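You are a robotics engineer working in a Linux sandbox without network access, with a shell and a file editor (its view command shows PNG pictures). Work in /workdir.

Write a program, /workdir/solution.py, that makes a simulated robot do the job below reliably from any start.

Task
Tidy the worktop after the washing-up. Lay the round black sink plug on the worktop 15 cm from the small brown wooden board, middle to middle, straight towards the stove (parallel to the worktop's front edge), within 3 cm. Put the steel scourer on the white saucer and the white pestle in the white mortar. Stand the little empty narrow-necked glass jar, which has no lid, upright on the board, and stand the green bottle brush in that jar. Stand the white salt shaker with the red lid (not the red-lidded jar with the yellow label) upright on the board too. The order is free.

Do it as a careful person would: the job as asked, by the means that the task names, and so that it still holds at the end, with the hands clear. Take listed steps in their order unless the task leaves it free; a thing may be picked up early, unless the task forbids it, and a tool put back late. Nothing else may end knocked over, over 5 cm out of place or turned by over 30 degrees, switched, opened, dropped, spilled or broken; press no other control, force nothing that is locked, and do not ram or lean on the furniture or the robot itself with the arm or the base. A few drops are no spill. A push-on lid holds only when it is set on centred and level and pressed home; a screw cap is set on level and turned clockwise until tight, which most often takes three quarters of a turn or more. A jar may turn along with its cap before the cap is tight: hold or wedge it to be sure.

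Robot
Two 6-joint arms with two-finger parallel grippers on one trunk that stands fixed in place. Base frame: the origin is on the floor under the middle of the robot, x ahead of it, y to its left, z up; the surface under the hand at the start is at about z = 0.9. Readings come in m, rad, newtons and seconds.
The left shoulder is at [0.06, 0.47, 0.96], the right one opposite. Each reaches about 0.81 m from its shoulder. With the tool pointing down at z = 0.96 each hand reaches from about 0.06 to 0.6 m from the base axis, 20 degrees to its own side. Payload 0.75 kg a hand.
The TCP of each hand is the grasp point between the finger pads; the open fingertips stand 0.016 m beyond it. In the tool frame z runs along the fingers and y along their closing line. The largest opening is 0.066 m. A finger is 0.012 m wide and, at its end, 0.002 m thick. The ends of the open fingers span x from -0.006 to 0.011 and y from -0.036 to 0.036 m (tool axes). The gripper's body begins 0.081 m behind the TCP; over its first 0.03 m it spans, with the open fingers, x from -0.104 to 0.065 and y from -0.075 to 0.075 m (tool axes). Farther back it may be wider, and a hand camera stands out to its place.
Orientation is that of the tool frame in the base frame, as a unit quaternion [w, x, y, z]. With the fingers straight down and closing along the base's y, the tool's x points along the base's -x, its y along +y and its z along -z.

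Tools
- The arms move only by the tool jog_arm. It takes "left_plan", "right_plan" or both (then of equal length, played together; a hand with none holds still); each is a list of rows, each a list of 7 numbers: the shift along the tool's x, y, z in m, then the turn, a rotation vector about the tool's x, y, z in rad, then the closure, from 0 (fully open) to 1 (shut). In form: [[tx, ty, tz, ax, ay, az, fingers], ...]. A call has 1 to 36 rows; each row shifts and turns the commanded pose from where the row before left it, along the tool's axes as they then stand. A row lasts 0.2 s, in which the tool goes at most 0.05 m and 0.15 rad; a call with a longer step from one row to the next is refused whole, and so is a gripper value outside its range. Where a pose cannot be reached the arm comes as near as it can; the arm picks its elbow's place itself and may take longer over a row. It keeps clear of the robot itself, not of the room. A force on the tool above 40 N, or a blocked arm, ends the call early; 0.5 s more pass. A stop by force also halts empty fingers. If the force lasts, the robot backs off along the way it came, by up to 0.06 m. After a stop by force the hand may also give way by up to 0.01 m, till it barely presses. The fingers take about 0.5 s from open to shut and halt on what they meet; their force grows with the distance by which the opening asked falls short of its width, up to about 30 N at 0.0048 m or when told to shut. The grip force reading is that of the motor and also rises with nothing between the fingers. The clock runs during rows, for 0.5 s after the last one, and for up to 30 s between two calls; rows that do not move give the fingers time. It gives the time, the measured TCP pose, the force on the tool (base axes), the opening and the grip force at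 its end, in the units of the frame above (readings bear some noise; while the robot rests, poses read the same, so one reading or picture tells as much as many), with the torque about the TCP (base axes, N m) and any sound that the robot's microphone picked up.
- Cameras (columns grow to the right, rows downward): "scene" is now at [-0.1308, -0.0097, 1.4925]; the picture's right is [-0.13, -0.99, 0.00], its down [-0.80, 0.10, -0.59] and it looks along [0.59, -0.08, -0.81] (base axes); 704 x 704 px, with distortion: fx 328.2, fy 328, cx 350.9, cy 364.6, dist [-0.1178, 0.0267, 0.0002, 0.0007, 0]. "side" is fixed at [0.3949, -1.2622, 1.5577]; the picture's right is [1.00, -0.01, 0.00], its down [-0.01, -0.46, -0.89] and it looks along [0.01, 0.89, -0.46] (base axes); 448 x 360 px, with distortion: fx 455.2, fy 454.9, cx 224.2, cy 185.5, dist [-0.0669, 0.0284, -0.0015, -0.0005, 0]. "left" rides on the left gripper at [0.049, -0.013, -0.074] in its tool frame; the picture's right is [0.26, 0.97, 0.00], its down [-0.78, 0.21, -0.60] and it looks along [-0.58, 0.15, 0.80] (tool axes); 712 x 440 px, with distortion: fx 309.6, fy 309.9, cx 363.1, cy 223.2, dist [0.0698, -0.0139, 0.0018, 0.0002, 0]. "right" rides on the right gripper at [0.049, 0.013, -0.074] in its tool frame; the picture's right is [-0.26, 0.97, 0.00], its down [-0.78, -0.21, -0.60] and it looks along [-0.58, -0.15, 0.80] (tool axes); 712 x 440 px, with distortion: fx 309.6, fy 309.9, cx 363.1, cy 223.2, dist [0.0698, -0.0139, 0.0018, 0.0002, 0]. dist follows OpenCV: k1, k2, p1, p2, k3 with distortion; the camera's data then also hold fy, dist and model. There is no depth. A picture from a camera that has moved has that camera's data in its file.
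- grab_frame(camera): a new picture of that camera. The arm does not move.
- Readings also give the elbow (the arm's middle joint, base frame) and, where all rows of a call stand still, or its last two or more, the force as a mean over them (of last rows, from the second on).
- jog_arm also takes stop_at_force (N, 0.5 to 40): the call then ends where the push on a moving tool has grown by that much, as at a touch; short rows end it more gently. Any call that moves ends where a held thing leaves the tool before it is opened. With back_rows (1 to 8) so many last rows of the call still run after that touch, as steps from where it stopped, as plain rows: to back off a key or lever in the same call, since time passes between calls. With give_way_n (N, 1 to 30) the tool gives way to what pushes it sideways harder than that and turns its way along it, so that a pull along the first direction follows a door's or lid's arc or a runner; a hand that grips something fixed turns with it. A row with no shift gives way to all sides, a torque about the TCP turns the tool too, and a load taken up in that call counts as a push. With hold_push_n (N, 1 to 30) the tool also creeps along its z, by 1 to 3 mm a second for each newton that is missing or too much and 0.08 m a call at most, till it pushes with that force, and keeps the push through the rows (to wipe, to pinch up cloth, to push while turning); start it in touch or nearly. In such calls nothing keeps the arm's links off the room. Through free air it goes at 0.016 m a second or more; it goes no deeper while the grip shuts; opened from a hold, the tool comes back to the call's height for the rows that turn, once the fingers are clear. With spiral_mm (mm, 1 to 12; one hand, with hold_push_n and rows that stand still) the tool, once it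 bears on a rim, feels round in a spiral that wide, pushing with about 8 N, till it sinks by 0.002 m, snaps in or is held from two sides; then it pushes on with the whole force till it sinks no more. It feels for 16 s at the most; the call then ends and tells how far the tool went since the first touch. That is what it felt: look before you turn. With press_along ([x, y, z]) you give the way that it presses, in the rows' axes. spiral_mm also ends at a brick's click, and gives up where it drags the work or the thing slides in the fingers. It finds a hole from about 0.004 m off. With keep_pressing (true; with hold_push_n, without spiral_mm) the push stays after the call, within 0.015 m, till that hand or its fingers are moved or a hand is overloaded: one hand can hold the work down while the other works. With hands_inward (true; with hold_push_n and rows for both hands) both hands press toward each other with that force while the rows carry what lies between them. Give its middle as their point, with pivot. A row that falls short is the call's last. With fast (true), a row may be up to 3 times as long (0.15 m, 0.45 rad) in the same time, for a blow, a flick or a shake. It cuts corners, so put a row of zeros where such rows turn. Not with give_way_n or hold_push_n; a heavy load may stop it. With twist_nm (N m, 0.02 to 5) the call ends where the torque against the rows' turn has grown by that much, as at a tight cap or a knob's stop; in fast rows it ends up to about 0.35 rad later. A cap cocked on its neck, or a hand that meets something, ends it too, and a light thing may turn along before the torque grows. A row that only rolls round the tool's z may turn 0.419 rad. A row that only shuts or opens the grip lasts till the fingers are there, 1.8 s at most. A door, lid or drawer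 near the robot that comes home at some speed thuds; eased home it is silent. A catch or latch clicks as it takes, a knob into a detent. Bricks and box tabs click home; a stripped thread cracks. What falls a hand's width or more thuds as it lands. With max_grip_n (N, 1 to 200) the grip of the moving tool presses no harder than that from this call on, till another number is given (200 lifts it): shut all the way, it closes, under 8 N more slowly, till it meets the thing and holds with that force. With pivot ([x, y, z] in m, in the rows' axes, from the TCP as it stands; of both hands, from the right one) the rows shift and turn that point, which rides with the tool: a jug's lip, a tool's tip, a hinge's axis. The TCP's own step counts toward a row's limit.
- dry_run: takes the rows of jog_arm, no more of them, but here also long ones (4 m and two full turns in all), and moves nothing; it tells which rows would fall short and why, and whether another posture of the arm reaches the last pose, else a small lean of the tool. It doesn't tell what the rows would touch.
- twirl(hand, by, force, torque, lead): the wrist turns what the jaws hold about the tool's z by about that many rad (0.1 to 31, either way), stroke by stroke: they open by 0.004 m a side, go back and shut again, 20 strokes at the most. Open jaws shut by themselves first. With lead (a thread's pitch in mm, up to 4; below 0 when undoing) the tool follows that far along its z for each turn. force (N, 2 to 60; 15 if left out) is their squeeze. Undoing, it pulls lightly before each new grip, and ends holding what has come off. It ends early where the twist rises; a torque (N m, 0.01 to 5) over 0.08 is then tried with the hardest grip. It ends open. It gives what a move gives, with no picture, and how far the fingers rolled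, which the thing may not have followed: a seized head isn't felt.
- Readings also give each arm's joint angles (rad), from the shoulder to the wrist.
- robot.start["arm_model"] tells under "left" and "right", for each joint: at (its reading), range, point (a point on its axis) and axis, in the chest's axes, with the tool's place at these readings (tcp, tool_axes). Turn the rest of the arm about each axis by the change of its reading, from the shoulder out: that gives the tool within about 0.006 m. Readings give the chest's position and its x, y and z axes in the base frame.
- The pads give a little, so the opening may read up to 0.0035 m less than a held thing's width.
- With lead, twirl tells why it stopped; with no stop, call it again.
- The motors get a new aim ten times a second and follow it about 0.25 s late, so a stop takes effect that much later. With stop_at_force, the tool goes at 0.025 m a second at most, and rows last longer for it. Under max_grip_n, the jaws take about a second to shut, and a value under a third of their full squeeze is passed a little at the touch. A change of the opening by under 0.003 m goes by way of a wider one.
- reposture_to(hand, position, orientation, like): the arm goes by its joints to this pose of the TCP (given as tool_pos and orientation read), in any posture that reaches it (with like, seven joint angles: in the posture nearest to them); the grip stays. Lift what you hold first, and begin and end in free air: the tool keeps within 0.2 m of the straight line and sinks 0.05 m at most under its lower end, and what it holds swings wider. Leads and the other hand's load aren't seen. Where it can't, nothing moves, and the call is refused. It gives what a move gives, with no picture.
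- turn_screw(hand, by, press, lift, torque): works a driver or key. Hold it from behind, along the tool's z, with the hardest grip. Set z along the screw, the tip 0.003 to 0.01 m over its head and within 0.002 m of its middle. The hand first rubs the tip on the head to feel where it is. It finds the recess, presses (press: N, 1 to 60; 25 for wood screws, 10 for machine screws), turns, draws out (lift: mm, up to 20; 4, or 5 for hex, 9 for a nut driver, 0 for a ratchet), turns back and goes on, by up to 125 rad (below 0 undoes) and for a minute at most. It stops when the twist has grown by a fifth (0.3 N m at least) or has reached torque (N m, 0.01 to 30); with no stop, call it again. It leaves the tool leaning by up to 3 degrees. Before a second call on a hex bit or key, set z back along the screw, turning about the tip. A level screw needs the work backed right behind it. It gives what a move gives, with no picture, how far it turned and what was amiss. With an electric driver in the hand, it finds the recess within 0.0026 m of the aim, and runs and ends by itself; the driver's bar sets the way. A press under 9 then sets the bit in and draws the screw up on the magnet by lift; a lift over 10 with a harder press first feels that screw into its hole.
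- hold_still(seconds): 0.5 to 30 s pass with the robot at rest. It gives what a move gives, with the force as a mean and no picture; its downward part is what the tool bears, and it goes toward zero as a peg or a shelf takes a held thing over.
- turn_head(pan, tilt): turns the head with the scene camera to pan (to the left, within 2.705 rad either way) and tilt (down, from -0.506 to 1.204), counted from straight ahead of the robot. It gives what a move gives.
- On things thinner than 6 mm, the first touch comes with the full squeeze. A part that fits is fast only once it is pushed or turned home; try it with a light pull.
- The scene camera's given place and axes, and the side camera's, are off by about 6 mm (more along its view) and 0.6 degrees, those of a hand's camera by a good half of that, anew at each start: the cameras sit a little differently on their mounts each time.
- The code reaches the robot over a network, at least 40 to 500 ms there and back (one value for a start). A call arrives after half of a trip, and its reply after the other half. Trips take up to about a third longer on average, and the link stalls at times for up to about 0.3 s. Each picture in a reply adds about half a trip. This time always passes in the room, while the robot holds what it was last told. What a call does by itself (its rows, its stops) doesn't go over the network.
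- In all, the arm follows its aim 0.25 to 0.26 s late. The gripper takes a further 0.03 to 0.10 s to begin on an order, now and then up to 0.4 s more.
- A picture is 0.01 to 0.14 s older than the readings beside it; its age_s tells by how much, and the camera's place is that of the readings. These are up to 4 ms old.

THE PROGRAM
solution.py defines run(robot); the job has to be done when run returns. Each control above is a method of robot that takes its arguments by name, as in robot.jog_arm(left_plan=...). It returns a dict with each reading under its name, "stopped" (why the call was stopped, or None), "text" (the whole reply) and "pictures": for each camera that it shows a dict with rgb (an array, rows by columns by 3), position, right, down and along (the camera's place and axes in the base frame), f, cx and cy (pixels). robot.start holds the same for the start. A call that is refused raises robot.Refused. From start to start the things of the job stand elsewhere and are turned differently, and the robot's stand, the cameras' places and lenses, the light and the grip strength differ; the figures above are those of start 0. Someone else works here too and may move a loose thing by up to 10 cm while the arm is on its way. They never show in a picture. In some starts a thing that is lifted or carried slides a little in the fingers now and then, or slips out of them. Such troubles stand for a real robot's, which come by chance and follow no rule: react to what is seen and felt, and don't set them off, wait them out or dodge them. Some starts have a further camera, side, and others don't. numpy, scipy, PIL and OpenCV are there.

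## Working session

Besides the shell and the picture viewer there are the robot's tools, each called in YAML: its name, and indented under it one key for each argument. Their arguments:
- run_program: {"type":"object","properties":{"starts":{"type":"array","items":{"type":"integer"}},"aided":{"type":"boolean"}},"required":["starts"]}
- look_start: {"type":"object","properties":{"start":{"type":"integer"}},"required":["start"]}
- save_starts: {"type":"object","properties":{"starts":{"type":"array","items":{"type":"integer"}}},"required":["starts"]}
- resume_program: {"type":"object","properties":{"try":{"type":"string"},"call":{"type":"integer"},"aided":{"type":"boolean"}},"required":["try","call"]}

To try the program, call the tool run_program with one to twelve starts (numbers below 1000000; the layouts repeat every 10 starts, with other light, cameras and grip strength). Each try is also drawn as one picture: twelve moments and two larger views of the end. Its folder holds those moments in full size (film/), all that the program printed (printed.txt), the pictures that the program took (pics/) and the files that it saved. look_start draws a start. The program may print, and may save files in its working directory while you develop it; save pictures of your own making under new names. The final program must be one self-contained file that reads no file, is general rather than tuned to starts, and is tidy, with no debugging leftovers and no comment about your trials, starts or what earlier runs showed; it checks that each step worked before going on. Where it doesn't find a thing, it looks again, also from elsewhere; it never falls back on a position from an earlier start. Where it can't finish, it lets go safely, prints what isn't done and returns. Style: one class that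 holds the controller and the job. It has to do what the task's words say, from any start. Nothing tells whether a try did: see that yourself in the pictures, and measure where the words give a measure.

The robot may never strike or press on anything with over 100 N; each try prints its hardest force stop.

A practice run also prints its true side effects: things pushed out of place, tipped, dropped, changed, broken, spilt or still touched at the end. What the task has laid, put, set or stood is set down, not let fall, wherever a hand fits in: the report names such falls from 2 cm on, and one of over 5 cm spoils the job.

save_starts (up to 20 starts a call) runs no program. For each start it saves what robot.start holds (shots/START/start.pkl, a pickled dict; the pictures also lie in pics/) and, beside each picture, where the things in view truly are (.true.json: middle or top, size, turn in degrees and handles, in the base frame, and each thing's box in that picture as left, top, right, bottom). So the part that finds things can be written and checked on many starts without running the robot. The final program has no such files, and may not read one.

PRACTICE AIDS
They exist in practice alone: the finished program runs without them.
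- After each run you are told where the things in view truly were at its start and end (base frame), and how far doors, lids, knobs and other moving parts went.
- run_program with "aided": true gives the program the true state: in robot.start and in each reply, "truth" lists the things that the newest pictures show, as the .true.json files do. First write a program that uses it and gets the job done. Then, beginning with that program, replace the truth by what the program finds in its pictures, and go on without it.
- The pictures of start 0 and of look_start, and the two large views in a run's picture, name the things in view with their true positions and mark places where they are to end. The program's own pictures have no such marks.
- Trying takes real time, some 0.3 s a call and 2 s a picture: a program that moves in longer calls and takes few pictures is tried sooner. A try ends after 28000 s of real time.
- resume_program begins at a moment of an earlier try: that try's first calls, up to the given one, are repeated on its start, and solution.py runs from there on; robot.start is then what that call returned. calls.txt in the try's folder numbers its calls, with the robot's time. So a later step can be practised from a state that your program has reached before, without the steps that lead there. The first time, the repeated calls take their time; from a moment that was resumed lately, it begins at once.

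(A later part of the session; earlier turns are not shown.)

run_program:
  starts: [100,101,102,103,104,105,106,107,108,109,112,113]
  aided: true

```text
start 100: the program ran to its end; ended at 443 s after 320 calls; force stops 0; side effects: none; picture: runs/012_start100/film.png
truly, at the start (base frame, m): sink plug middle [0.306, 0.024, 0.912], turned -10.0 degrees; worktop beside the sink top [0.39, -0.07, 0.9], turned -90.0 degrees; steel scourer middle [0.462, -0.029, 0.915], turned 158.0 degrees; saucer middle [0.361, 0.176, 0.91], turned -157.0 degrees; pestle middle [0.594, -0.138, 0.962], turned -110.0 degrees; mortar middle [0.567, 0.239, 0.933], turned 128.0 degrees; bottle brush jar middle [0.645, -0.201, 0.946], turned -115.0 degrees; small wooden board middle [0.398, -0.204, 0.906], turned -90.0 degrees; bottle brush middle [0.339, -0.44, 0.907], turned 0.0 degrees; soap bottle top [0.645, -0.201, 0.905], turned -115.0 degrees; salt shaker middle [0.595, -0.079, 0.956], turned -88.0 degrees; kettle lid middle [0.475, -0.539, 1.143], turned to -0.0 degrees (shut 0.0, open 82.0); salt shaker lid middle [0.595, -0.079, 1.004], turned -88.0 degrees; electric kettle middle [0.457, -0.562, 1.036], turned -128.0 degrees; pint glass middle [0.505, 0.575, 0.804], turned -90.0 degrees; kettle base middle [0.478, -0.535, 0.911], turned -128.0 degrees
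truly, at the end (base frame, m): sink plug middle [0.4, -0.346, 0.912], turned -57.0 degrees; worktop beside the sink top [0.39, -0.07, 0.9], turned -90.0 degrees; steel scourer middle [0.356, 0.186, 0.92], turned 162.0 degrees; saucer middle [0.363, 0.184, 0.91], turned -156.0 degrees; pestle middle [0.565, 0.24, 0.974], turned -80.0 degrees; mortar middle [0.567, 0.239, 0.933], turned 128.0 degrees; bottle brush jar middle [0.36, -0.203, 0.958], turned -100.0 degrees; small wooden board middle [0.399, -0.204, 0.906], turned -90.0 degrees; bottle brush middle [0.357, -0.198, 1.012], turned 120.0 degrees; soap bottle top [0.36, -0.203, 0.917], turned -100.0 degrees; salt shaker middle [0.445, -0.206, 0.968], turned -90.0 degrees; salt shaker lid middle [0.445, -0.206, 1.016], turned -90.0 degrees; electric kettle middle [0.457, -0.562, 1.036], turned -128.0 degrees; kettle base middle [0.478, -0.535, 0.911], turned -128.0 degrees; kettle lid middle [0.475, -0.539, 1.143], turned to -0.0 degrees (shut 0.0, open 82.0); kettle switch middle [0.408, -0.624, 0.938], turned to -0.0 degrees (shut 0.0, open 14.0)
truly, parts that move: kettle lid turns from 0 (shut) to 82 (open) degrees: -0 at the start, -0 to -0 on the way, -0 at the end; kettle switch turns from 0 (shut) to 14 (open) degrees: -0 at the start, -0 to -0 on the way, -0 at the end
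Setback: there is no clear way for the right arm.
Setback: there is no clear way for the right arm.
Setback: there is no clear way for the right arm.
Setback: there is no clear way for the right arm.
Setback: there is no clear way for the right arm.
Setback: there is no clear way for the right arm.
Setback: there is no clear way for the right arm.
Setback: there is no clear way for the right arm.
Setback: there is no clear way for the right arm.
Setback: there is no clear way for the right arm.
Setback: there is no clear way for the right arm.
Setback: there is no clear way for the right arm.
Setback: there is no clear way for the right arm.
Setback: there is no clear way for the right arm.
Setback: there is no clear way for the right arm.
Setback: there is no clear way for the right arm.
Setback: there is no clear way for the right arm.
Setback: there is no clear way for the right arm.
Setback: there is no clear way for the right arm.
Setback: there is no clear way for the right arm.
Setback: there is no clear way for the right arm.
Setback: there is no clear way for the right arm.
Setback: there is no clear way for the right arm.
Setback: there is no clear way for the right arm.
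Setback: there is no clear way for the right arm.
Setback: there is no clear way for the right arm.
Setback: there is no clear way for the right arm.
Setback: there is no clear way for the right arm.
Setback: there is no clear way for the right arm.
Setback: there is no clear way for the right arm.
Setback: there is no clear way for the right arm.
Setback: there is no clear way for the right arm.
Setback: there is no clear way for the right arm.
The worktop is tidy.

start 101: the program ran to its end; ended at 435 s after 290 calls; force stops 0; side effects: none; picture: runs/012_start101/film.png
truly, at the start (base frame, m): sink plug middle [0.308, 0.097, 0.912], turned -31.0 degrees; worktop beside the sink top [0.39, 0.03, 0.9], turned -90.0 degrees; steel scourer middle [0.425, 0.099, 0.915], turned 157.0 degrees; saucer middle [0.346, 0.289, 0.91], turned -43.0 degrees; pestle middle [0.532, 0.221, 0.962], turned 48.0 degrees; mortar middle [0.554, 0.373, 0.933], turned -146.0 degrees; bottle brush jar middle [0.636, 0.105, 0.946], turned 83.0 degrees; small wooden board middle [0.399, -0.079, 0.906], turned -90.0 degrees; bottle brush middle [0.339, -0.34, 0.907], turned 0.0 degrees; soap bottle top [0.636, 0.105, 0.905], turned 83.0 degrees; salt shaker middle [0.541, 0.1, 0.956], turned -80.0 degrees; kettle lid middle [0.475, -0.439, 1.143], turned to -0.0 degrees (shut 0.0, open 82.0); electric kettle middle [0.457, -0.462, 1.036], turned -128.0 degrees; kettle switch middle [0.408, -0.524, 0.938], turned to -0.0 degrees (shut 0.0, open 14.0); big saucepan lid middle [0.398, -0.624, 0.926], turned 91.0 degrees; kettle base middle [0.478, -0.435, 0.911], turned -128.0 degrees
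truly, at the end (base frame, m): sink plug middle [0.4, -0.227, 0.912], turned -63.0 degrees; worktop beside the sink top [0.39, 0.03, 0.9], turned -90.0 degrees; steel scourer middle [0.344, 0.289, 0.92], turned 166.0 degrees; saucer middle [0.344, 0.292, 0.91], turned -43.0 degrees; pestle middle [0.553, 0.376, 0.974], turned 66.0 degrees; mortar middle [0.554, 0.373, 0.933], turned -146.0 degrees; bottle brush jar middle [0.349, -0.082, 0.958], turned 54.0 degrees; small wooden board middle [0.399, -0.079, 0.906], turned -90.0 degrees; bottle brush middle [0.344, -0.085, 1.012], turned 134.0 degrees; soap bottle top [0.349, -0.082, 0.917], turned 54.0 degrees; salt shaker middle [0.446, -0.089, 0.968], turned -100.0 degrees; kettle lid middle [0.475, -0.439, 1.143], turned to -0.0 degrees (shut 0.0, open 82.0); electric kettle middle [0.457, -0.462, 1.036], turned -128.0 degrees; kettle switch middle [0.408, -0.524, 0.938], turned to -0.0 degrees (shut 0.0, open 14.0); big saucepan lid middle [0.398, -0.624, 0.926], turned 91.0 degrees; kettle base middle [0.478, -0.435, 0.911], turned -128.0 degrees
truly, parts that move: kettle lid turns from 0 (shut) to 82 (open) degrees: -0 at the start, -0 to -0 on the way, -0 at the end; kettle switch turns from 0 (shut) to 14 (open) degrees: -0 at the start, -0 to -0 on the way, -0 at the end
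The worktop is tidy.

start 102: the program ran to its end; ended at 442 s after 297 calls; force stops 0; side effects: none; picture: runs/012_start102/film.png
truly, at the start (base frame, m): sink plug middle [0.269, 0.161, 0.912], turned 92.0 degrees; worktop beside the sink top [0.39, 0.03, 0.9], turned -90.0 degrees; steel scourer middle [0.442, 0.136, 0.915], turned 43.0 degrees; saucer middle [0.358, 0.355, 0.91], turned 169.0 degrees; pestle middle [0.521, 0.162, 0.962], turned 147.0 degrees; mortar middle [0.563, 0.303, 0.933], turned -83.0 degrees; bottle brush jar middle [0.515, 0.027, 0.946], turned 152.0 degrees; small wooden board middle [0.337, -0.038, 0.906], turned -90.0 degrees; bottle brush middle [0.339, -0.34, 0.907], turned 0.0 degrees; soap bottle top [0.515, 0.027, 0.905], turned 152.0 degrees; salt shaker middle [0.63, 0.014, 0.956], turned -105.0 degrees; kettle lid middle [0.475, -0.439, 1.143], turned to -0.0 degrees (shut 0.0, open 82.0); electric kettle middle [0.457, -0.462, 1.036], turned -128.0 degrees; kettle switch middle [0.408, -0.524, 0.938], turned to -0.0 degrees (shut 0.0, open 14.0); big saucepan lid middle [0.398, -0.624, 0.926], turned 91.0 degrees; kettle base middle [0.478, -0.435, 0.911], turned -128.0 degrees
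truly, at the end (base frame, m): sink plug middle [0.339, -0.186, 0.912], turned 64.0 degrees; worktop beside the sink top [0.39, 0.03, 0.9], turned -90.0 degrees; steel scourer middle [0.331, 0.351, 0.92], turned 62.0 degrees; saucer middle [0.349, 0.354, 0.91], turned 169.0 degrees; pestle middle [0.551, 0.31, 0.954], turned -145.0 degrees; mortar middle [0.563, 0.303, 0.933], turned -83.0 degrees; bottle brush jar middle [0.294, -0.053, 0.958], turned 129.0 degrees; small wooden board middle [0.337, -0.038, 0.906], turned -90.0 degrees; bottle brush middle [0.29, -0.057, 1.012], turned 138.0 degrees; soap bottle top [0.294, -0.053, 0.917], turned 129.0 degrees; salt shaker middle [0.377, -0.023, 0.968], turned -155.0 degrees; kettle lid middle [0.475, -0.439, 1.143], turned to -0.0 degrees (shut 0.0, open 82.0); electric kettle middle [0.457, -0.462, 1.036], turned -128.0 degrees; kettle switch middle [0.408, -0.524, 0.938], turned to -0.0 degrees (shut 0.0, open 14.0); big saucepan lid middle [0.398, -0.624, 0.926], turned 91.0 degrees; kettle base middle [0.478, -0.435, 0.911], turned -128.0 degrees
truly, parts that move: kettle lid turns from 0 (shut) to 82 (open) degrees: -0 at the start, -0 to -0 on the way, -0 at the end; kettle switch turns from 0 (shut) to 14 (open) degrees: -0 at the start, -0 to -0 on the way, -0 at the end; toaster cancel button slides from 0 (shut) to 4 (open) mm: -0 at the start, -0 to -0 on the way, -0 at the end
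The worktop is tidy.

start 103: the program ran to its end; ended at 515 s after 325 calls; force stops 0; side effects: none; picture: runs/012_start103/film.png
truly, at the start (base frame, m): sink plug middle [0.353, 0.221, 0.912], turned -104.0 degrees; worktop beside the sink top [0.44, 0.18, 0.9], turned -90.0 degrees; steel scourer middle [0.465, 0.223, 0.915], turned -158.0 degrees; saucer middle [0.42, 0.472, 0.91], turned -177.0 degrees; pestle middle [0.551, 0.215, 0.962], turned -13.0 degrees; mortar middle [0.639, 0.422, 0.933], turned -46.0 degrees; bottle brush jar middle [0.659, 0.175, 0.946], turned 6.0 degrees; small wooden board middle [0.442, 0.103, 0.906], turned -90.0 degrees; bottle brush middle [0.389, -0.19, 0.907], turned 0.0 degrees; soap bottle top [0.659, 0.175, 0.905], turned 6.0 degrees; salt shaker middle [0.743, 0.234, 0.956], turned 93.0 degrees; big saucepan lid middle [0.448, -0.474, 0.926], turned 91.0 degrees; kettle lid middle [0.525, -0.289, 1.143], turned to -0.0 degrees (shut 0.0, open 82.0); kettle switch middle [0.458, -0.374, 0.938], turned to -0.0 degrees (shut 0.0, open 14.0); electric kettle middle [0.507, -0.312, 1.036], turned -128.0 degrees; browning dial middle [0.61, -0.428, 0.952], turned to 0.0 degrees (shut 0.0, open 270.0)
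truly, at the end (base frame, m): sink plug middle [0.452, -0.052, 0.912], turned -118.0 degrees; worktop beside the sink top [0.44, 0.18, 0.9], turned -90.0 degrees; steel scourer middle [0.417, 0.473, 0.92], turned -127.0 degrees; saucer middle [0.417, 0.47, 0.91], turned -177.0 degrees; pestle middle [0.652, 0.422, 0.974], turned 10.0 degrees; mortar middle [0.639, 0.422, 0.933], turned -46.0 degrees; bottle brush jar middle [0.4, 0.084, 0.958], turned -15.0 degrees; small wooden board middle [0.442, 0.103, 0.906], turned -90.0 degrees; bottle brush middle [0.396, 0.079, 1.012], turned 135.0 degrees; soap bottle top [0.4, 0.084, 0.917], turned -15.0 degrees; salt shaker middle [0.481, 0.114, 0.968], turned 38.0 degrees; kettle lid middle [0.525, -0.289, 1.143], turned to -0.0 degrees (shut 0.0, open 82.0); big saucepan lid middle [0.448, -0.474, 0.926], turned 91.0 degrees; kettle switch middle [0.458, -0.374, 0.938], turned to -0.0 degrees (shut 0.0, open 14.0); electric kettle middle [0.507, -0.312, 1.036], turned -128.0 degrees; browning dial middle [0.61, -0.428, 0.952], turned to 0.0 degrees (shut 0.0, open 270.0)
truly, parts that move: kettle lid turns from 0 (shut) to 82 (open) degrees: -0 at the start, -0 to -0 on the way, -0 at the end; kettle switch turns from 0 (shut) to 14 (open) degrees: -0 at the start, -0 to -0 on the way, -0 at the end; browning dial turns from 0 (shut) to 270 (open) degrees: 0 at the start, 0 to 0 on the way, 0 at the end
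The worktop is tidy.

start 104: the program ran to its end; ended at 454 s after 299 calls; force stops 0; side effects: none; picture: runs/012_start104/film.png
truly, at the start (base frame, m): sink plug middle [0.38, -0.033, 0.912], turned 0.0 degrees; worktop beside the sink top [0.44, -0.12, 0.9], turned -90.0 degrees; steel scourer middle [0.478, 0.049, 0.915], turned -89.0 degrees; saucer middle [0.378, 0.175, 0.91], turned -86.0 degrees; pestle middle [0.467, -0.076, 0.962], turned -168.0 degrees; mortar middle [0.665, 0.226, 0.933], turned -38.0 degrees; bottle brush jar middle [0.598, -0.124, 0.946], turned -78.0 degrees; small wooden board middle [0.413, -0.184, 0.906], turned -90.0 degrees; bottle brush middle [0.389, -0.49, 0.907], turned 0.0 degrees; soap bottle top [0.598, -0.124, 0.905], turned -78.0 degrees; salt shaker middle [0.681, -0.103, 0.956], turned -120.0 degrees; salt shaker lid middle [0.681, -0.103, 1.004], turned -120.0 degrees; kettle lid middle [0.525, -0.589, 1.143], turned to -0.0 degrees (shut 0.0, open 82.0)
truly, at the end (base frame, m): sink plug middle [0.42, -0.33, 0.912], turned -37.0 degrees; worktop beside the sink top [0.44, -0.12, 0.9], turned -90.0 degrees; steel scourer middle [0.361, 0.188, 0.92], turned -81.0 degrees; saucer middle [0.377, 0.181, 0.91], turned -86.0 degrees; pestle middle [0.679, 0.213, 0.974], turned -136.0 degrees; mortar middle [0.665, 0.226, 0.933], turned -38.0 degrees; bottle brush jar middle [0.368, -0.163, 0.958], turned -65.0 degrees; small wooden board middle [0.413, -0.184, 0.906], turned -90.0 degrees; bottle brush middle [0.368, -0.169, 1.012], turned 129.0 degrees; soap bottle top [0.368, -0.163, 0.917], turned -65.0 degrees; salt shaker middle [0.454, -0.203, 0.968], turned -70.0 degrees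; kettle lid middle [0.525, -0.589, 1.143], turned to -0.0 degrees (shut 0.0, open 82.0); electric kettle middle [0.507, -0.612, 1.036], turned -128.0 degrees; kettle switch middle [0.458, -0.674, 0.938], turned to -0.0 degrees (shut 0.0, open 14.0); salt shaker lid middle [0.454, -0.203, 1.016], turned -70.0 degrees; kettle base middle [0.528, -0.585, 0.911], turned -128.0 degrees
truly, parts that move: kettle lid turns from 0 (shut) to 82 (open) degrees: -0 at the start, -0 to -0 on the way, -0 at the end; kettle switch turns from 0 (shut) to 14 (open) degrees: -0 at the start, -0 to -0 on the way, -0 at the end
The worktop is tidy.

start 105: the program ran to its end; ended at 381 s after 301 calls; force stops 0; side effects: none; picture: runs/012_start105/film.png
truly, at the start (base frame, m): sink plug middle [0.358, 0.172, 0.912], turned -125.0 degrees; worktop beside the sink top [0.44, 0.13, 0.9], turned -90.0 degrees; steel scourer middle [0.472, 0.19, 0.915], turned -79.0 degrees; saucer middle [0.392, 0.378, 0.91], turned -148.0 degrees; pestle middle [0.569, 0.135, 0.962], turned 132.0 degrees; mortar middle [0.669, 0.415, 0.933], turned 172.0 degrees; bottle brush jar middle [0.596, 0.251, 0.946], turned -91.0 degrees; small wooden board middle [0.422, 0.051, 0.906], turned -90.0 degrees; bottle brush middle [0.389, -0.24, 0.907], turned 0.0 degrees; soap bottle top [0.596, 0.251, 0.905], turned -91.0 degrees; salt shaker middle [0.691, 0.139, 0.956], turned -23.0 degrees; kettle lid middle [0.525, -0.339, 1.143], turned to -0.0 degrees (shut 0.0, open 82.0); big saucepan lid middle [0.448, -0.524, 0.926], turned 91.0 degrees; kettle switch middle [0.458, -0.424, 0.938], turned to -0.0 degrees (shut 0.0, open 14.0); electric kettle middle [0.507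, -0.362, 1.036], turned -128.0 degrees; kettle base middle [0.528, -0.335, 0.911], turned -128.0 degrees
truly, at the end (base frame, m): sink plug middle [0.426, -0.106, 0.912], turned -137.0 degrees; worktop beside the sink top [0.44, 0.13, 0.9], turned -90.0 degrees; steel scourer middle [0.381, 0.369, 0.92], turned -62.0 degrees; saucer middle [0.391, 0.377, 0.91], turned -151.0 degrees; pestle middle [0.67, 0.406, 0.974], turned 156.0 degrees; mortar middle [0.669, 0.415, 0.933], turned 172.0 degrees; bottle brush jar middle [0.382, 0.033, 0.958], turned -123.0 degrees; small wooden board middle [0.422, 0.051, 0.906], turned -90.0 degrees; bottle brush middle [0.384, 0.031, 1.012], turned 136.0 degrees; soap bottle top [0.382, 0.033, 0.917], turned -123.0 degrees; salt shaker middle [0.449, 0.064, 0.968], turned -76.0 degrees; kettle lid middle [0.525, -0.339, 1.143], turned to -0.0 degrees (shut 0.0, open 82.0); big saucepan lid middle [0.448, -0.524, 0.926], turned 91.0 degrees; kettle switch middle [0.458, -0.424, 0.938], turned to -0.0 degrees (shut 0.0, open 14.0); electric kettle middle [0.507, -0.362, 1.036], turned -128.0 degrees; kettle base middle [0.528, -0.335, 0.911], turned -128.0 degrees
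truly, parts that move: kettle lid turns from 0 (shut) to 82 (open) degrees: -0 at the start, -0 to -0 on the way, -0 at the end; kettle switch turns from 0 (shut) to 14 (open) degrees: -0 at the start, -0 to -0 on the way, -0 at the end
The worktop is tidy.

start 106: the program ran to its end; ended at 367 s after 297 calls; force stops 0; side effects: none; picture: runs/012_start106/film.png
truly, at the start (base frame, m): sink plug middle [0.371, 0.159, 0.912], turned 116.0 degrees; worktop beside the sink top [0.39, 0.03, 0.9], turned -90.0 degrees; steel scourer middle [0.4, 0.072, 0.915], turned 157.0 degrees; saucer middle [0.386, 0.341, 0.91], turned 174.0 degrees; pestle middle [0.505, 0.073, 0.962], turned -68.0 degrees; mortar middle [0.602, 0.281, 0.933], turned -33.0 degrees; bottle brush jar middle [0.568, -0.116, 0.946], turned 41.0 degrees; small wooden board middle [0.408, -0.079, 0.906], turned -90.0 degrees; bottle brush middle [0.339, -0.34, 0.907], turned 0.0 degrees; soap bottle top [0.568, -0.116, 0.905], turned 41.0 degrees; salt shaker middle [0.645, 0.093, 0.956], turned 9.0 degrees; salt shaker lid middle [0.645, 0.093, 1.004], turned 9.0 degrees; kettle lid middle [0.475, -0.439, 1.143], turned to -0.0 degrees (shut 0.0, open 82.0)
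truly, at the end (base frame, m): sink plug middle [0.415, -0.225, 0.912], turned 84.0 degrees; worktop beside the sink top [0.39, 0.03, 0.9], turned -90.0 degrees; steel scourer middle [0.37, 0.345, 0.92], turned -179.0 degrees; saucer middle [0.383, 0.342, 0.91], turned 175.0 degrees; pestle middle [0.602, 0.275, 0.974], turned -45.0 degrees; mortar middle [0.602, 0.281, 0.933], turned -33.0 degrees; bottle brush jar middle [0.365, -0.071, 0.958], turned 39.0 degrees; small wooden board middle [0.408, -0.079, 0.906], turned -90.0 degrees; bottle brush middle [0.361, -0.067, 1.012], turned 133.0 degrees; soap bottle top [0.365, -0.071, 0.917], turned 39.0 degrees; salt shaker middle [0.454, -0.065, 0.968], turned -12.0 degrees; kettle lid middle [0.475, -0.439, 1.143], turned to -0.0 degrees (shut 0.0, open 82.0); electric kettle middle [0.457, -0.462, 1.036], turned -128.0 degrees; kettle switch middle [0.408, -0.524, 0.938], turned to -0.0 degrees (shut 0.0, open 14.0); big saucepan lid middle [0.398, -0.624, 0.926], turned 91.0 degrees; kettle base middle [0.478, -0.435, 0.911], turned -128.0 degrees
truly, parts that move: kettle lid turns from 0 (shut) to 82 (open) degrees: -0 at the start, -0 to -0 on the way, -0 at the end; kettle switch turns from 0 (shut) to 14 (open) degrees: -0 at the start, -0 to -0 on the way, -0 at the end; browning dial turns from 0 (shut) to 270 (open) degrees: 0 at the start, 0 to 0 on the way, 0 at the end
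The worktop is tidy.

start 107: the program ran to its end; ended at 457 s after 303 calls; force stops 0; side effects: none; picture: runs/012_start107/film.png
truly, at the start (base frame, m): sink plug middle [0.37, 0.2, 0.912], turned -90.0 degrees; worktop beside the sink top [0.44, 0.13, 0.9], turned -90.0 degrees; steel scourer middle [0.482, 0.201, 0.915], turned 94.0 degrees; saucer middle [0.368, 0.423, 0.91], turned -164.0 degrees; pestle middle [0.577, 0.13, 0.962], turned -65.0 degrees; mortar middle [0.615, 0.322, 0.933], turned 57.0 degrees; bottle brush jar middle [0.541, -0.019, 0.946], turned -86.0 degrees; small wooden board middle [0.404, 0.04, 0.906], turned -90.0 degrees; bottle brush middle [0.389, -0.24, 0.907], turned 0.0 degrees; soap bottle top [0.541, -0.019, 0.905], turned -86.0 degrees; salt shaker middle [0.696, 0.149, 0.956], turned 89.0 degrees; kettle lid middle [0.525, -0.339, 1.143], turned to -0.0 degrees (shut 0.0, open 82.0); big saucepan lid middle [0.448, -0.524, 0.926], turned 91.0 degrees; kettle switch middle [0.458, -0.424, 0.938], turned to -0.0 degrees (shut 0.0, open 14.0); electric kettle middle [0.507, -0.362, 1.036], turned -128.0 degrees; kettle base middle [0.528, -0.335, 0.911], turned -128.0 degrees
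truly, at the end (base frame, m): sink plug middle [0.399, -0.114, 0.912], turned -116.0 degrees; worktop beside the sink top [0.44, 0.13, 0.9], turned -90.0 degrees; steel scourer middle [0.362, 0.419, 0.92], turned 120.0 degrees; saucer middle [0.364, 0.425, 0.91], turned -163.0 degrees; pestle middle [0.619, 0.319, 0.974], turned -46.0 degrees; mortar middle [0.615, 0.322, 0.933], turned 56.0 degrees; bottle brush jar middle [0.365, 0.046, 0.958], turned -70.0 degrees; small wooden board middle [0.404, 0.04, 0.906], turned -90.0 degrees; bottle brush middle [0.363, 0.04, 1.012], turned 139.0 degrees; soap bottle top [0.365, 0.046, 0.917], turned -70.0 degrees; salt shaker middle [0.451, 0.056, 0.968], turned 69.0 degrees; kettle lid middle [0.525, -0.339, 1.143], turned to -0.0 degrees (shut 0.0, open 82.0); big saucepan lid middle [0.448, -0.524, 0.926], turned 91.0 degrees; kettle switch middle [0.458, -0.424, 0.938], turned to -0.0 degrees (shut 0.0, open 14.0); electric kettle middle [0.507, -0.362, 1.036], turned -128.0 degrees; kettle base middle [0.528, -0.335, 0.911], turned -128.0 degrees
truly, parts that move: kettle lid turns from 0 (shut) to 82 (open) degrees: -0 at the start, -0 to -0 on the way, -0 at the end; kettle switch turns from 0 (shut) to 14 (open) degrees: -0 at the start, -0 to -0 on the way, -0 at the end
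The worktop is tidy.

start 108: the program ran to its end; ended at 367 s after 294 calls; force stops 0; side effects: none; picture: runs/012_start108/film.png
truly, at the start (base frame, m): sink plug middle [0.329, 0.078, 0.912], turned 178.0 degrees; worktop beside the sink top [0.39, 0.03, 0.9], turned -90.0 degrees; steel scourer middle [0.512, 0.144, 0.915], turned -97.0 degrees; saucer middle [0.359, 0.291, 0.91], turned -23.0 degrees; pestle middle [0.432, 0.024, 0.962], turned 174.0 degrees; mortar middle [0.648, 0.34, 0.933], turned -100.0 degrees; bottle brush jar middle [0.534, -0.042, 0.946], turned 135.0 degrees; small wooden board middle [0.406, -0.098, 0.906], turned -90.0 degrees; bottle brush middle [0.339, -0.34, 0.907], turned 0.0 degrees; soap bottle top [0.534, -0.042, 0.905], turned 135.0 degrees; salt shaker middle [0.652, 0.122, 0.956], turned 43.0 degrees; salt shaker lid middle [0.652, 0.122, 1.004], turned 43.0 degrees; kettle lid middle [0.475, -0.439, 1.143], turned to -0.0 degrees (shut 0.0, open 82.0); electric kettle middle [0.457, -0.462, 1.036], turned -128.0 degrees
truly, at the end (base frame, m): sink plug middle [0.406, -0.246, 0.912], turned 159.0 degrees; worktop beside the sink top [0.39, 0.03, 0.9], turned -90.0 degrees; steel scourer middle [0.341, 0.295, 0.92], turned -99.0 degrees; saucer middle [0.355, 0.292, 0.91], turned -26.0 degrees; pestle middle [0.65, 0.329, 0.974], turned -149.0 degrees; mortar middle [0.648, 0.34, 0.933], turned -100.0 degrees; bottle brush jar middle [0.37, -0.096, 0.958], turned 122.0 degrees; small wooden board middle [0.406, -0.098, 0.906], turned -90.0 degrees; bottle brush middle [0.373, -0.101, 1.011], turned 131.0 degrees; soap bottle top [0.37, -0.096, 0.917], turned 122.0 degrees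; salt shaker middle [0.456, -0.113, 0.968], turned 18.0 degrees; kettle lid middle [0.475, -0.439, 1.143], turned to -0.0 degrees (shut 0.0, open 82.0); electric kettle middle [0.457, -0.462, 1.036], turned -128.0 degrees; kettle switch middle [0.408, -0.524, 0.938], turned to -0.0 degrees (shut 0.0, open 14.0); big saucepan lid middle [0.398, -0.624, 0.926], turned 91.0 degrees; kettle base middle [0.478, -0.435, 0.911], turned -128.0 degrees
truly, parts that move: kettle lid turns from 0 (shut) to 82 (open) degrees: -0 at the start, -0 to -0 on the way, -0 at the end; kettle switch turns from 0 (shut) to 14 (open) degrees: -0 at the start, -0 to -0 on the way, -0 at the end
The worktop is tidy.

start 109: the program ran to its end; ended at 411 s after 289 calls; force stops 0; side effects: none; picture: runs/012_start109/film.png
truly, at the start (base frame, m): sink plug middle [0.339, 0.092, 0.912], turned 74.0 degrees; worktop beside the sink top [0.39, 0.03, 0.9], turned -90.0 degrees; steel scourer middle [0.456, 0.125, 0.915], turned -86.0 degrees; saucer middle [0.342, 0.283, 0.91], turned 84.0 degrees; pestle middle [0.549, 0.14, 0.962], turned 64.0 degrees; mortar middle [0.525, 0.388, 0.933], turned 173.0 degrees; bottle brush jar middle [0.554, -0.126, 0.946], turned 179.0 degrees; small wooden board middle [0.354, -0.05, 0.906], turned -90.0 degrees; bottle brush middle [0.339, -0.34, 0.907], turned 0.0 degrees; soap bottle top [0.554, -0.126, 0.905], turned 179.0 degrees; salt shaker middle [0.659, 0.108, 0.956], turned 157.0 degrees; salt shaker lid middle [0.659, 0.108, 1.004], turned 157.0 degrees; kettle lid middle [0.475, -0.439, 1.143], turned to -0.0 degrees (shut 0.0, open 82.0); electric kettle middle [0.457, -0.462, 1.036], turned -128.0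 degrees; mixed herbs jar lid middle [0.739, 0.172, 1.024], turned -116.0 degrees
truly, at the end (base frame, m): sink plug middle [0.358, -0.196, 0.912], turned 53.0 degrees; worktop beside the sink top [0.39, 0.03, 0.9], turned -90.0 degrees; steel scourer middle [0.331, 0.285, 0.919], turned -79.0 degrees; saucer middle [0.338, 0.282, 0.91], turned 83.0 degrees; pestle middle [0.526, 0.384, 0.974], turned 88.0 degrees; mortar middle [0.525, 0.388, 0.933], turned 172.0 degrees; bottle brush jar middle [0.309, -0.062, 0.958], turned -157.0 degrees; small wooden board middle [0.353, -0.051, 0.906], turned -90.0 degrees; bottle brush middle [0.307, -0.06, 1.012], turned 139.0 degrees; soap bottle top [0.309, -0.062, 0.917], turned -157.0 degrees; salt shaker middle [0.39, -0.05, 0.968], turned 130.0 degrees; kettle lid middle [0.475, -0.439, 1.143], turned to -0.0 degrees (shut 0.0, open 82.0); electric kettle middle [0.457, -0.462, 1.036], turned -128.0 degrees; kettle switch middle [0.408, -0.524, 0.938], turned to -0.0 degrees (shut 0.0, open 14.0); big saucepan lid middle [0.398, -0.624, 0.926], turned 91.0 degrees; kettle base middle [0.478, -0.435, 0.911], turned -128.0 degrees
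truly, parts that move: kettle lid turns from 0 (shut) to 82 (open) degrees: -0 at the start, -0 to -0 on the way, -0 at the end; kettle switch turns from 0 (shut) to 14 (open) degrees: -0 at the start, -0 to -0 on the way, -0 at the end; toaster cancel button slides from 0 (shut) to 4 (open) mm: -0 at the start, -0 to -0 on the way, -0 at the end
The worktop is tidy.

start 112: the program ran to its end; ended at 399 s after 311 calls; force stops 0; side effects: none; picture: runs/012_start112/film.png
truly, at the start (base frame, m): sink plug middle [0.269, 0.161, 0.912], turned 92.0 degrees; worktop beside the sink top [0.39, 0.03, 0.9], turned -90.0 degrees; steel scourer middle [0.442, 0.136, 0.915], turned 43.0 degrees; saucer middle [0.358, 0.355, 0.91], turned 169.0 degrees; pestle middle [0.521, 0.162, 0.962], turned 147.0 degrees; mortar middle [0.563, 0.303, 0.933], turned -83.0 degrees; bottle brush jar middle [0.515, 0.027, 0.946], turned 152.0 degrees; small wooden board middle [0.337, -0.038, 0.906], turned -90.0 degrees; bottle brush middle [0.339, -0.34, 0.907], turned 0.0 degrees; soap bottle top [0.515, 0.027, 0.905], turned 152.0 degrees; salt shaker middle [0.63, 0.014, 0.956], turned -105.0 degrees; kettle lid middle [0.475, -0.439, 1.143], turned to -0.0 degrees (shut 0.0, open 82.0); electric kettle middle [0.457, -0.462, 1.036], turned -128.0 degrees; kettle switch middle [0.408, -0.524, 0.938], turned to -0.0 degrees (shut 0.0, open 14.0); big saucepan lid middle [0.398, -0.624, 0.926], turned 91.0 degrees; kettle base middle [0.478, -0.435, 0.911], turned -128.0 degrees
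truly, at the end (base frame, m): sink plug middle [0.337, -0.188, 0.912], turned 69.0 degrees; worktop beside the sink top [0.39, 0.03, 0.9], turned -90.0 degrees; steel scourer middle [0.338, 0.367, 0.919], turned 37.0 degrees; saucer middle [0.355, 0.356, 0.91], turned 167.0 degrees; pestle middle [0.565, 0.297, 0.974], turned 163.0 degrees; mortar middle [0.563, 0.303, 0.933], turned -83.0 degrees; bottle brush jar middle [0.292, -0.056, 0.958], turned 130.0 degrees; small wooden board middle [0.337, -0.038, 0.906], turned -90.0 degrees; bottle brush middle [0.288, -0.06, 1.012], turned 139.0 degrees; soap bottle top [0.292, -0.056, 0.917], turned 130.0 degrees; salt shaker middle [0.37, -0.022, 0.968], turned -135.0 degrees; kettle lid middle [0.475, -0.439, 1.143], turned to -0.0 degrees (shut 0.0, open 82.0); electric kettle middle [0.457, -0.462, 1.036], turned -128.0 degrees; kettle switch middle [0.408, -0.524, 0.938], turned to -0.0 degrees (shut 0.0, open 14.0); big saucepan lid middle [0.398, -0.624, 0.926], turned 91.0 degrees; kettle base middle [0.478, -0.435, 0.911], turned -128.0 degrees
truly, parts that move: kettle lid turns from 0 (shut) to 82 (open) degrees: -0 at the start, -0 to -0 on the way, -0 at the end; kettle switch turns from 0 (shut) to 14 (open) degrees: -0 at the start, -0 to -0 on the way, -0 at the end; toaster cancel button slides from 0 (shut) to 4 (open) mm: -0 at the start, -0 to -0 on the way, -0 at the end
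The worktop is tidy.

start 113: the program ran to its end; ended at 438 s after 328 calls; force stops 0; side effects: none; picture: runs/012_start113/film.png
truly, at the start (base frame, m): sink plug middle [0.353, 0.221, 0.912], turned -104.0 degrees; worktop beside the sink top [0.44, 0.18, 0.9], turned -90.0 degrees; steel scourer middle [0.465, 0.223, 0.915], turned -158.0 degrees; saucer middle [0.42, 0.472, 0.91], turned -177.0 degrees; pestle middle [0.551, 0.215, 0.962], turned -13.0 degrees; mortar middle [0.639, 0.422, 0.933], turned -46.0 degrees; bottle brush jar middle [0.659, 0.175, 0.946], turned 6.0 degrees; small wooden board middle [0.442, 0.103, 0.906], turned -90.0 degrees; bottle brush middle [0.389, -0.19, 0.907], turned 0.0 degrees; soap bottle top [0.659, 0.175, 0.905], turned 6.0 degrees; salt shaker middle [0.743, 0.234, 0.956], turned 93.0 degrees; big saucepan lid middle [0.448, -0.474, 0.926], turned 91.0 degrees; kettle lid middle [0.525, -0.289, 1.143], turned to -0.0 degrees (shut 0.0, open 82.0); kettle switch middle [0.458, -0.374, 0.938], turned to -0.0 degrees (shut 0.0, open 14.0); electric kettle middle [0.507, -0.312, 1.036], turned -128.0 degrees; browning dial middle [0.61, -0.428, 0.952], turned to 0.0 degrees (shut 0.0, open 270.0)
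truly, at the end (base frame, m): sink plug middle [0.451, -0.047, 0.912], turned -116.0 degrees; worktop beside the sink top [0.44, 0.18, 0.9], turned -90.0 degrees; steel scourer middle [0.4, 0.471, 0.92], turned -107.0 degrees; saucer middle [0.418, 0.473, 0.91], turned -175.0 degrees; pestle middle [0.643, 0.422, 0.974], turned 10.0 degrees; mortar middle [0.639, 0.422, 0.933], turned -46.0 degrees; bottle brush jar middle [0.39, 0.088, 0.958], turned -15.0 degrees; small wooden board middle [0.442, 0.103, 0.906], turned -90.0 degrees; bottle brush middle [0.394, 0.089, 1.012], turned 135.0 degrees; soap bottle top [0.39, 0.088, 0.917], turned -15.0 degrees; salt shaker middle [0.471, 0.075, 0.968], turned 92.0 degrees; kettle lid middle [0.525, -0.289, 1.143], turned to -0.0 degrees (shut 0.0, open 82.0); big saucepan lid middle [0.448, -0.474, 0.926], turned 91.0 degrees; kettle switch middle [0.458, -0.374, 0.938], turned to -0.0 degrees (shut 0.0, open 14.0); electric kettle middle [0.507, -0.312, 1.036], turned -128.0 degrees; browning dial middle [0.61, -0.428, 0.952], turned to 0.0 degrees (shut 0.0, open 270.0)
truly, parts that move: kettle lid turns from 0 (shut) to 82 (open) degrees: -0 at the start, -0 to -0 on the way, -0 at the end; kettle switch turns from 0 (shut) to 14 (open) degrees: -0 at the start, -0 to -0 on the way, -0 at the end; browning dial turns from 0 (shut) to 270 (open) degrees: 0 at the start, 0 to 0 on the way, 0 at the end
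The worktop is tidy.
```

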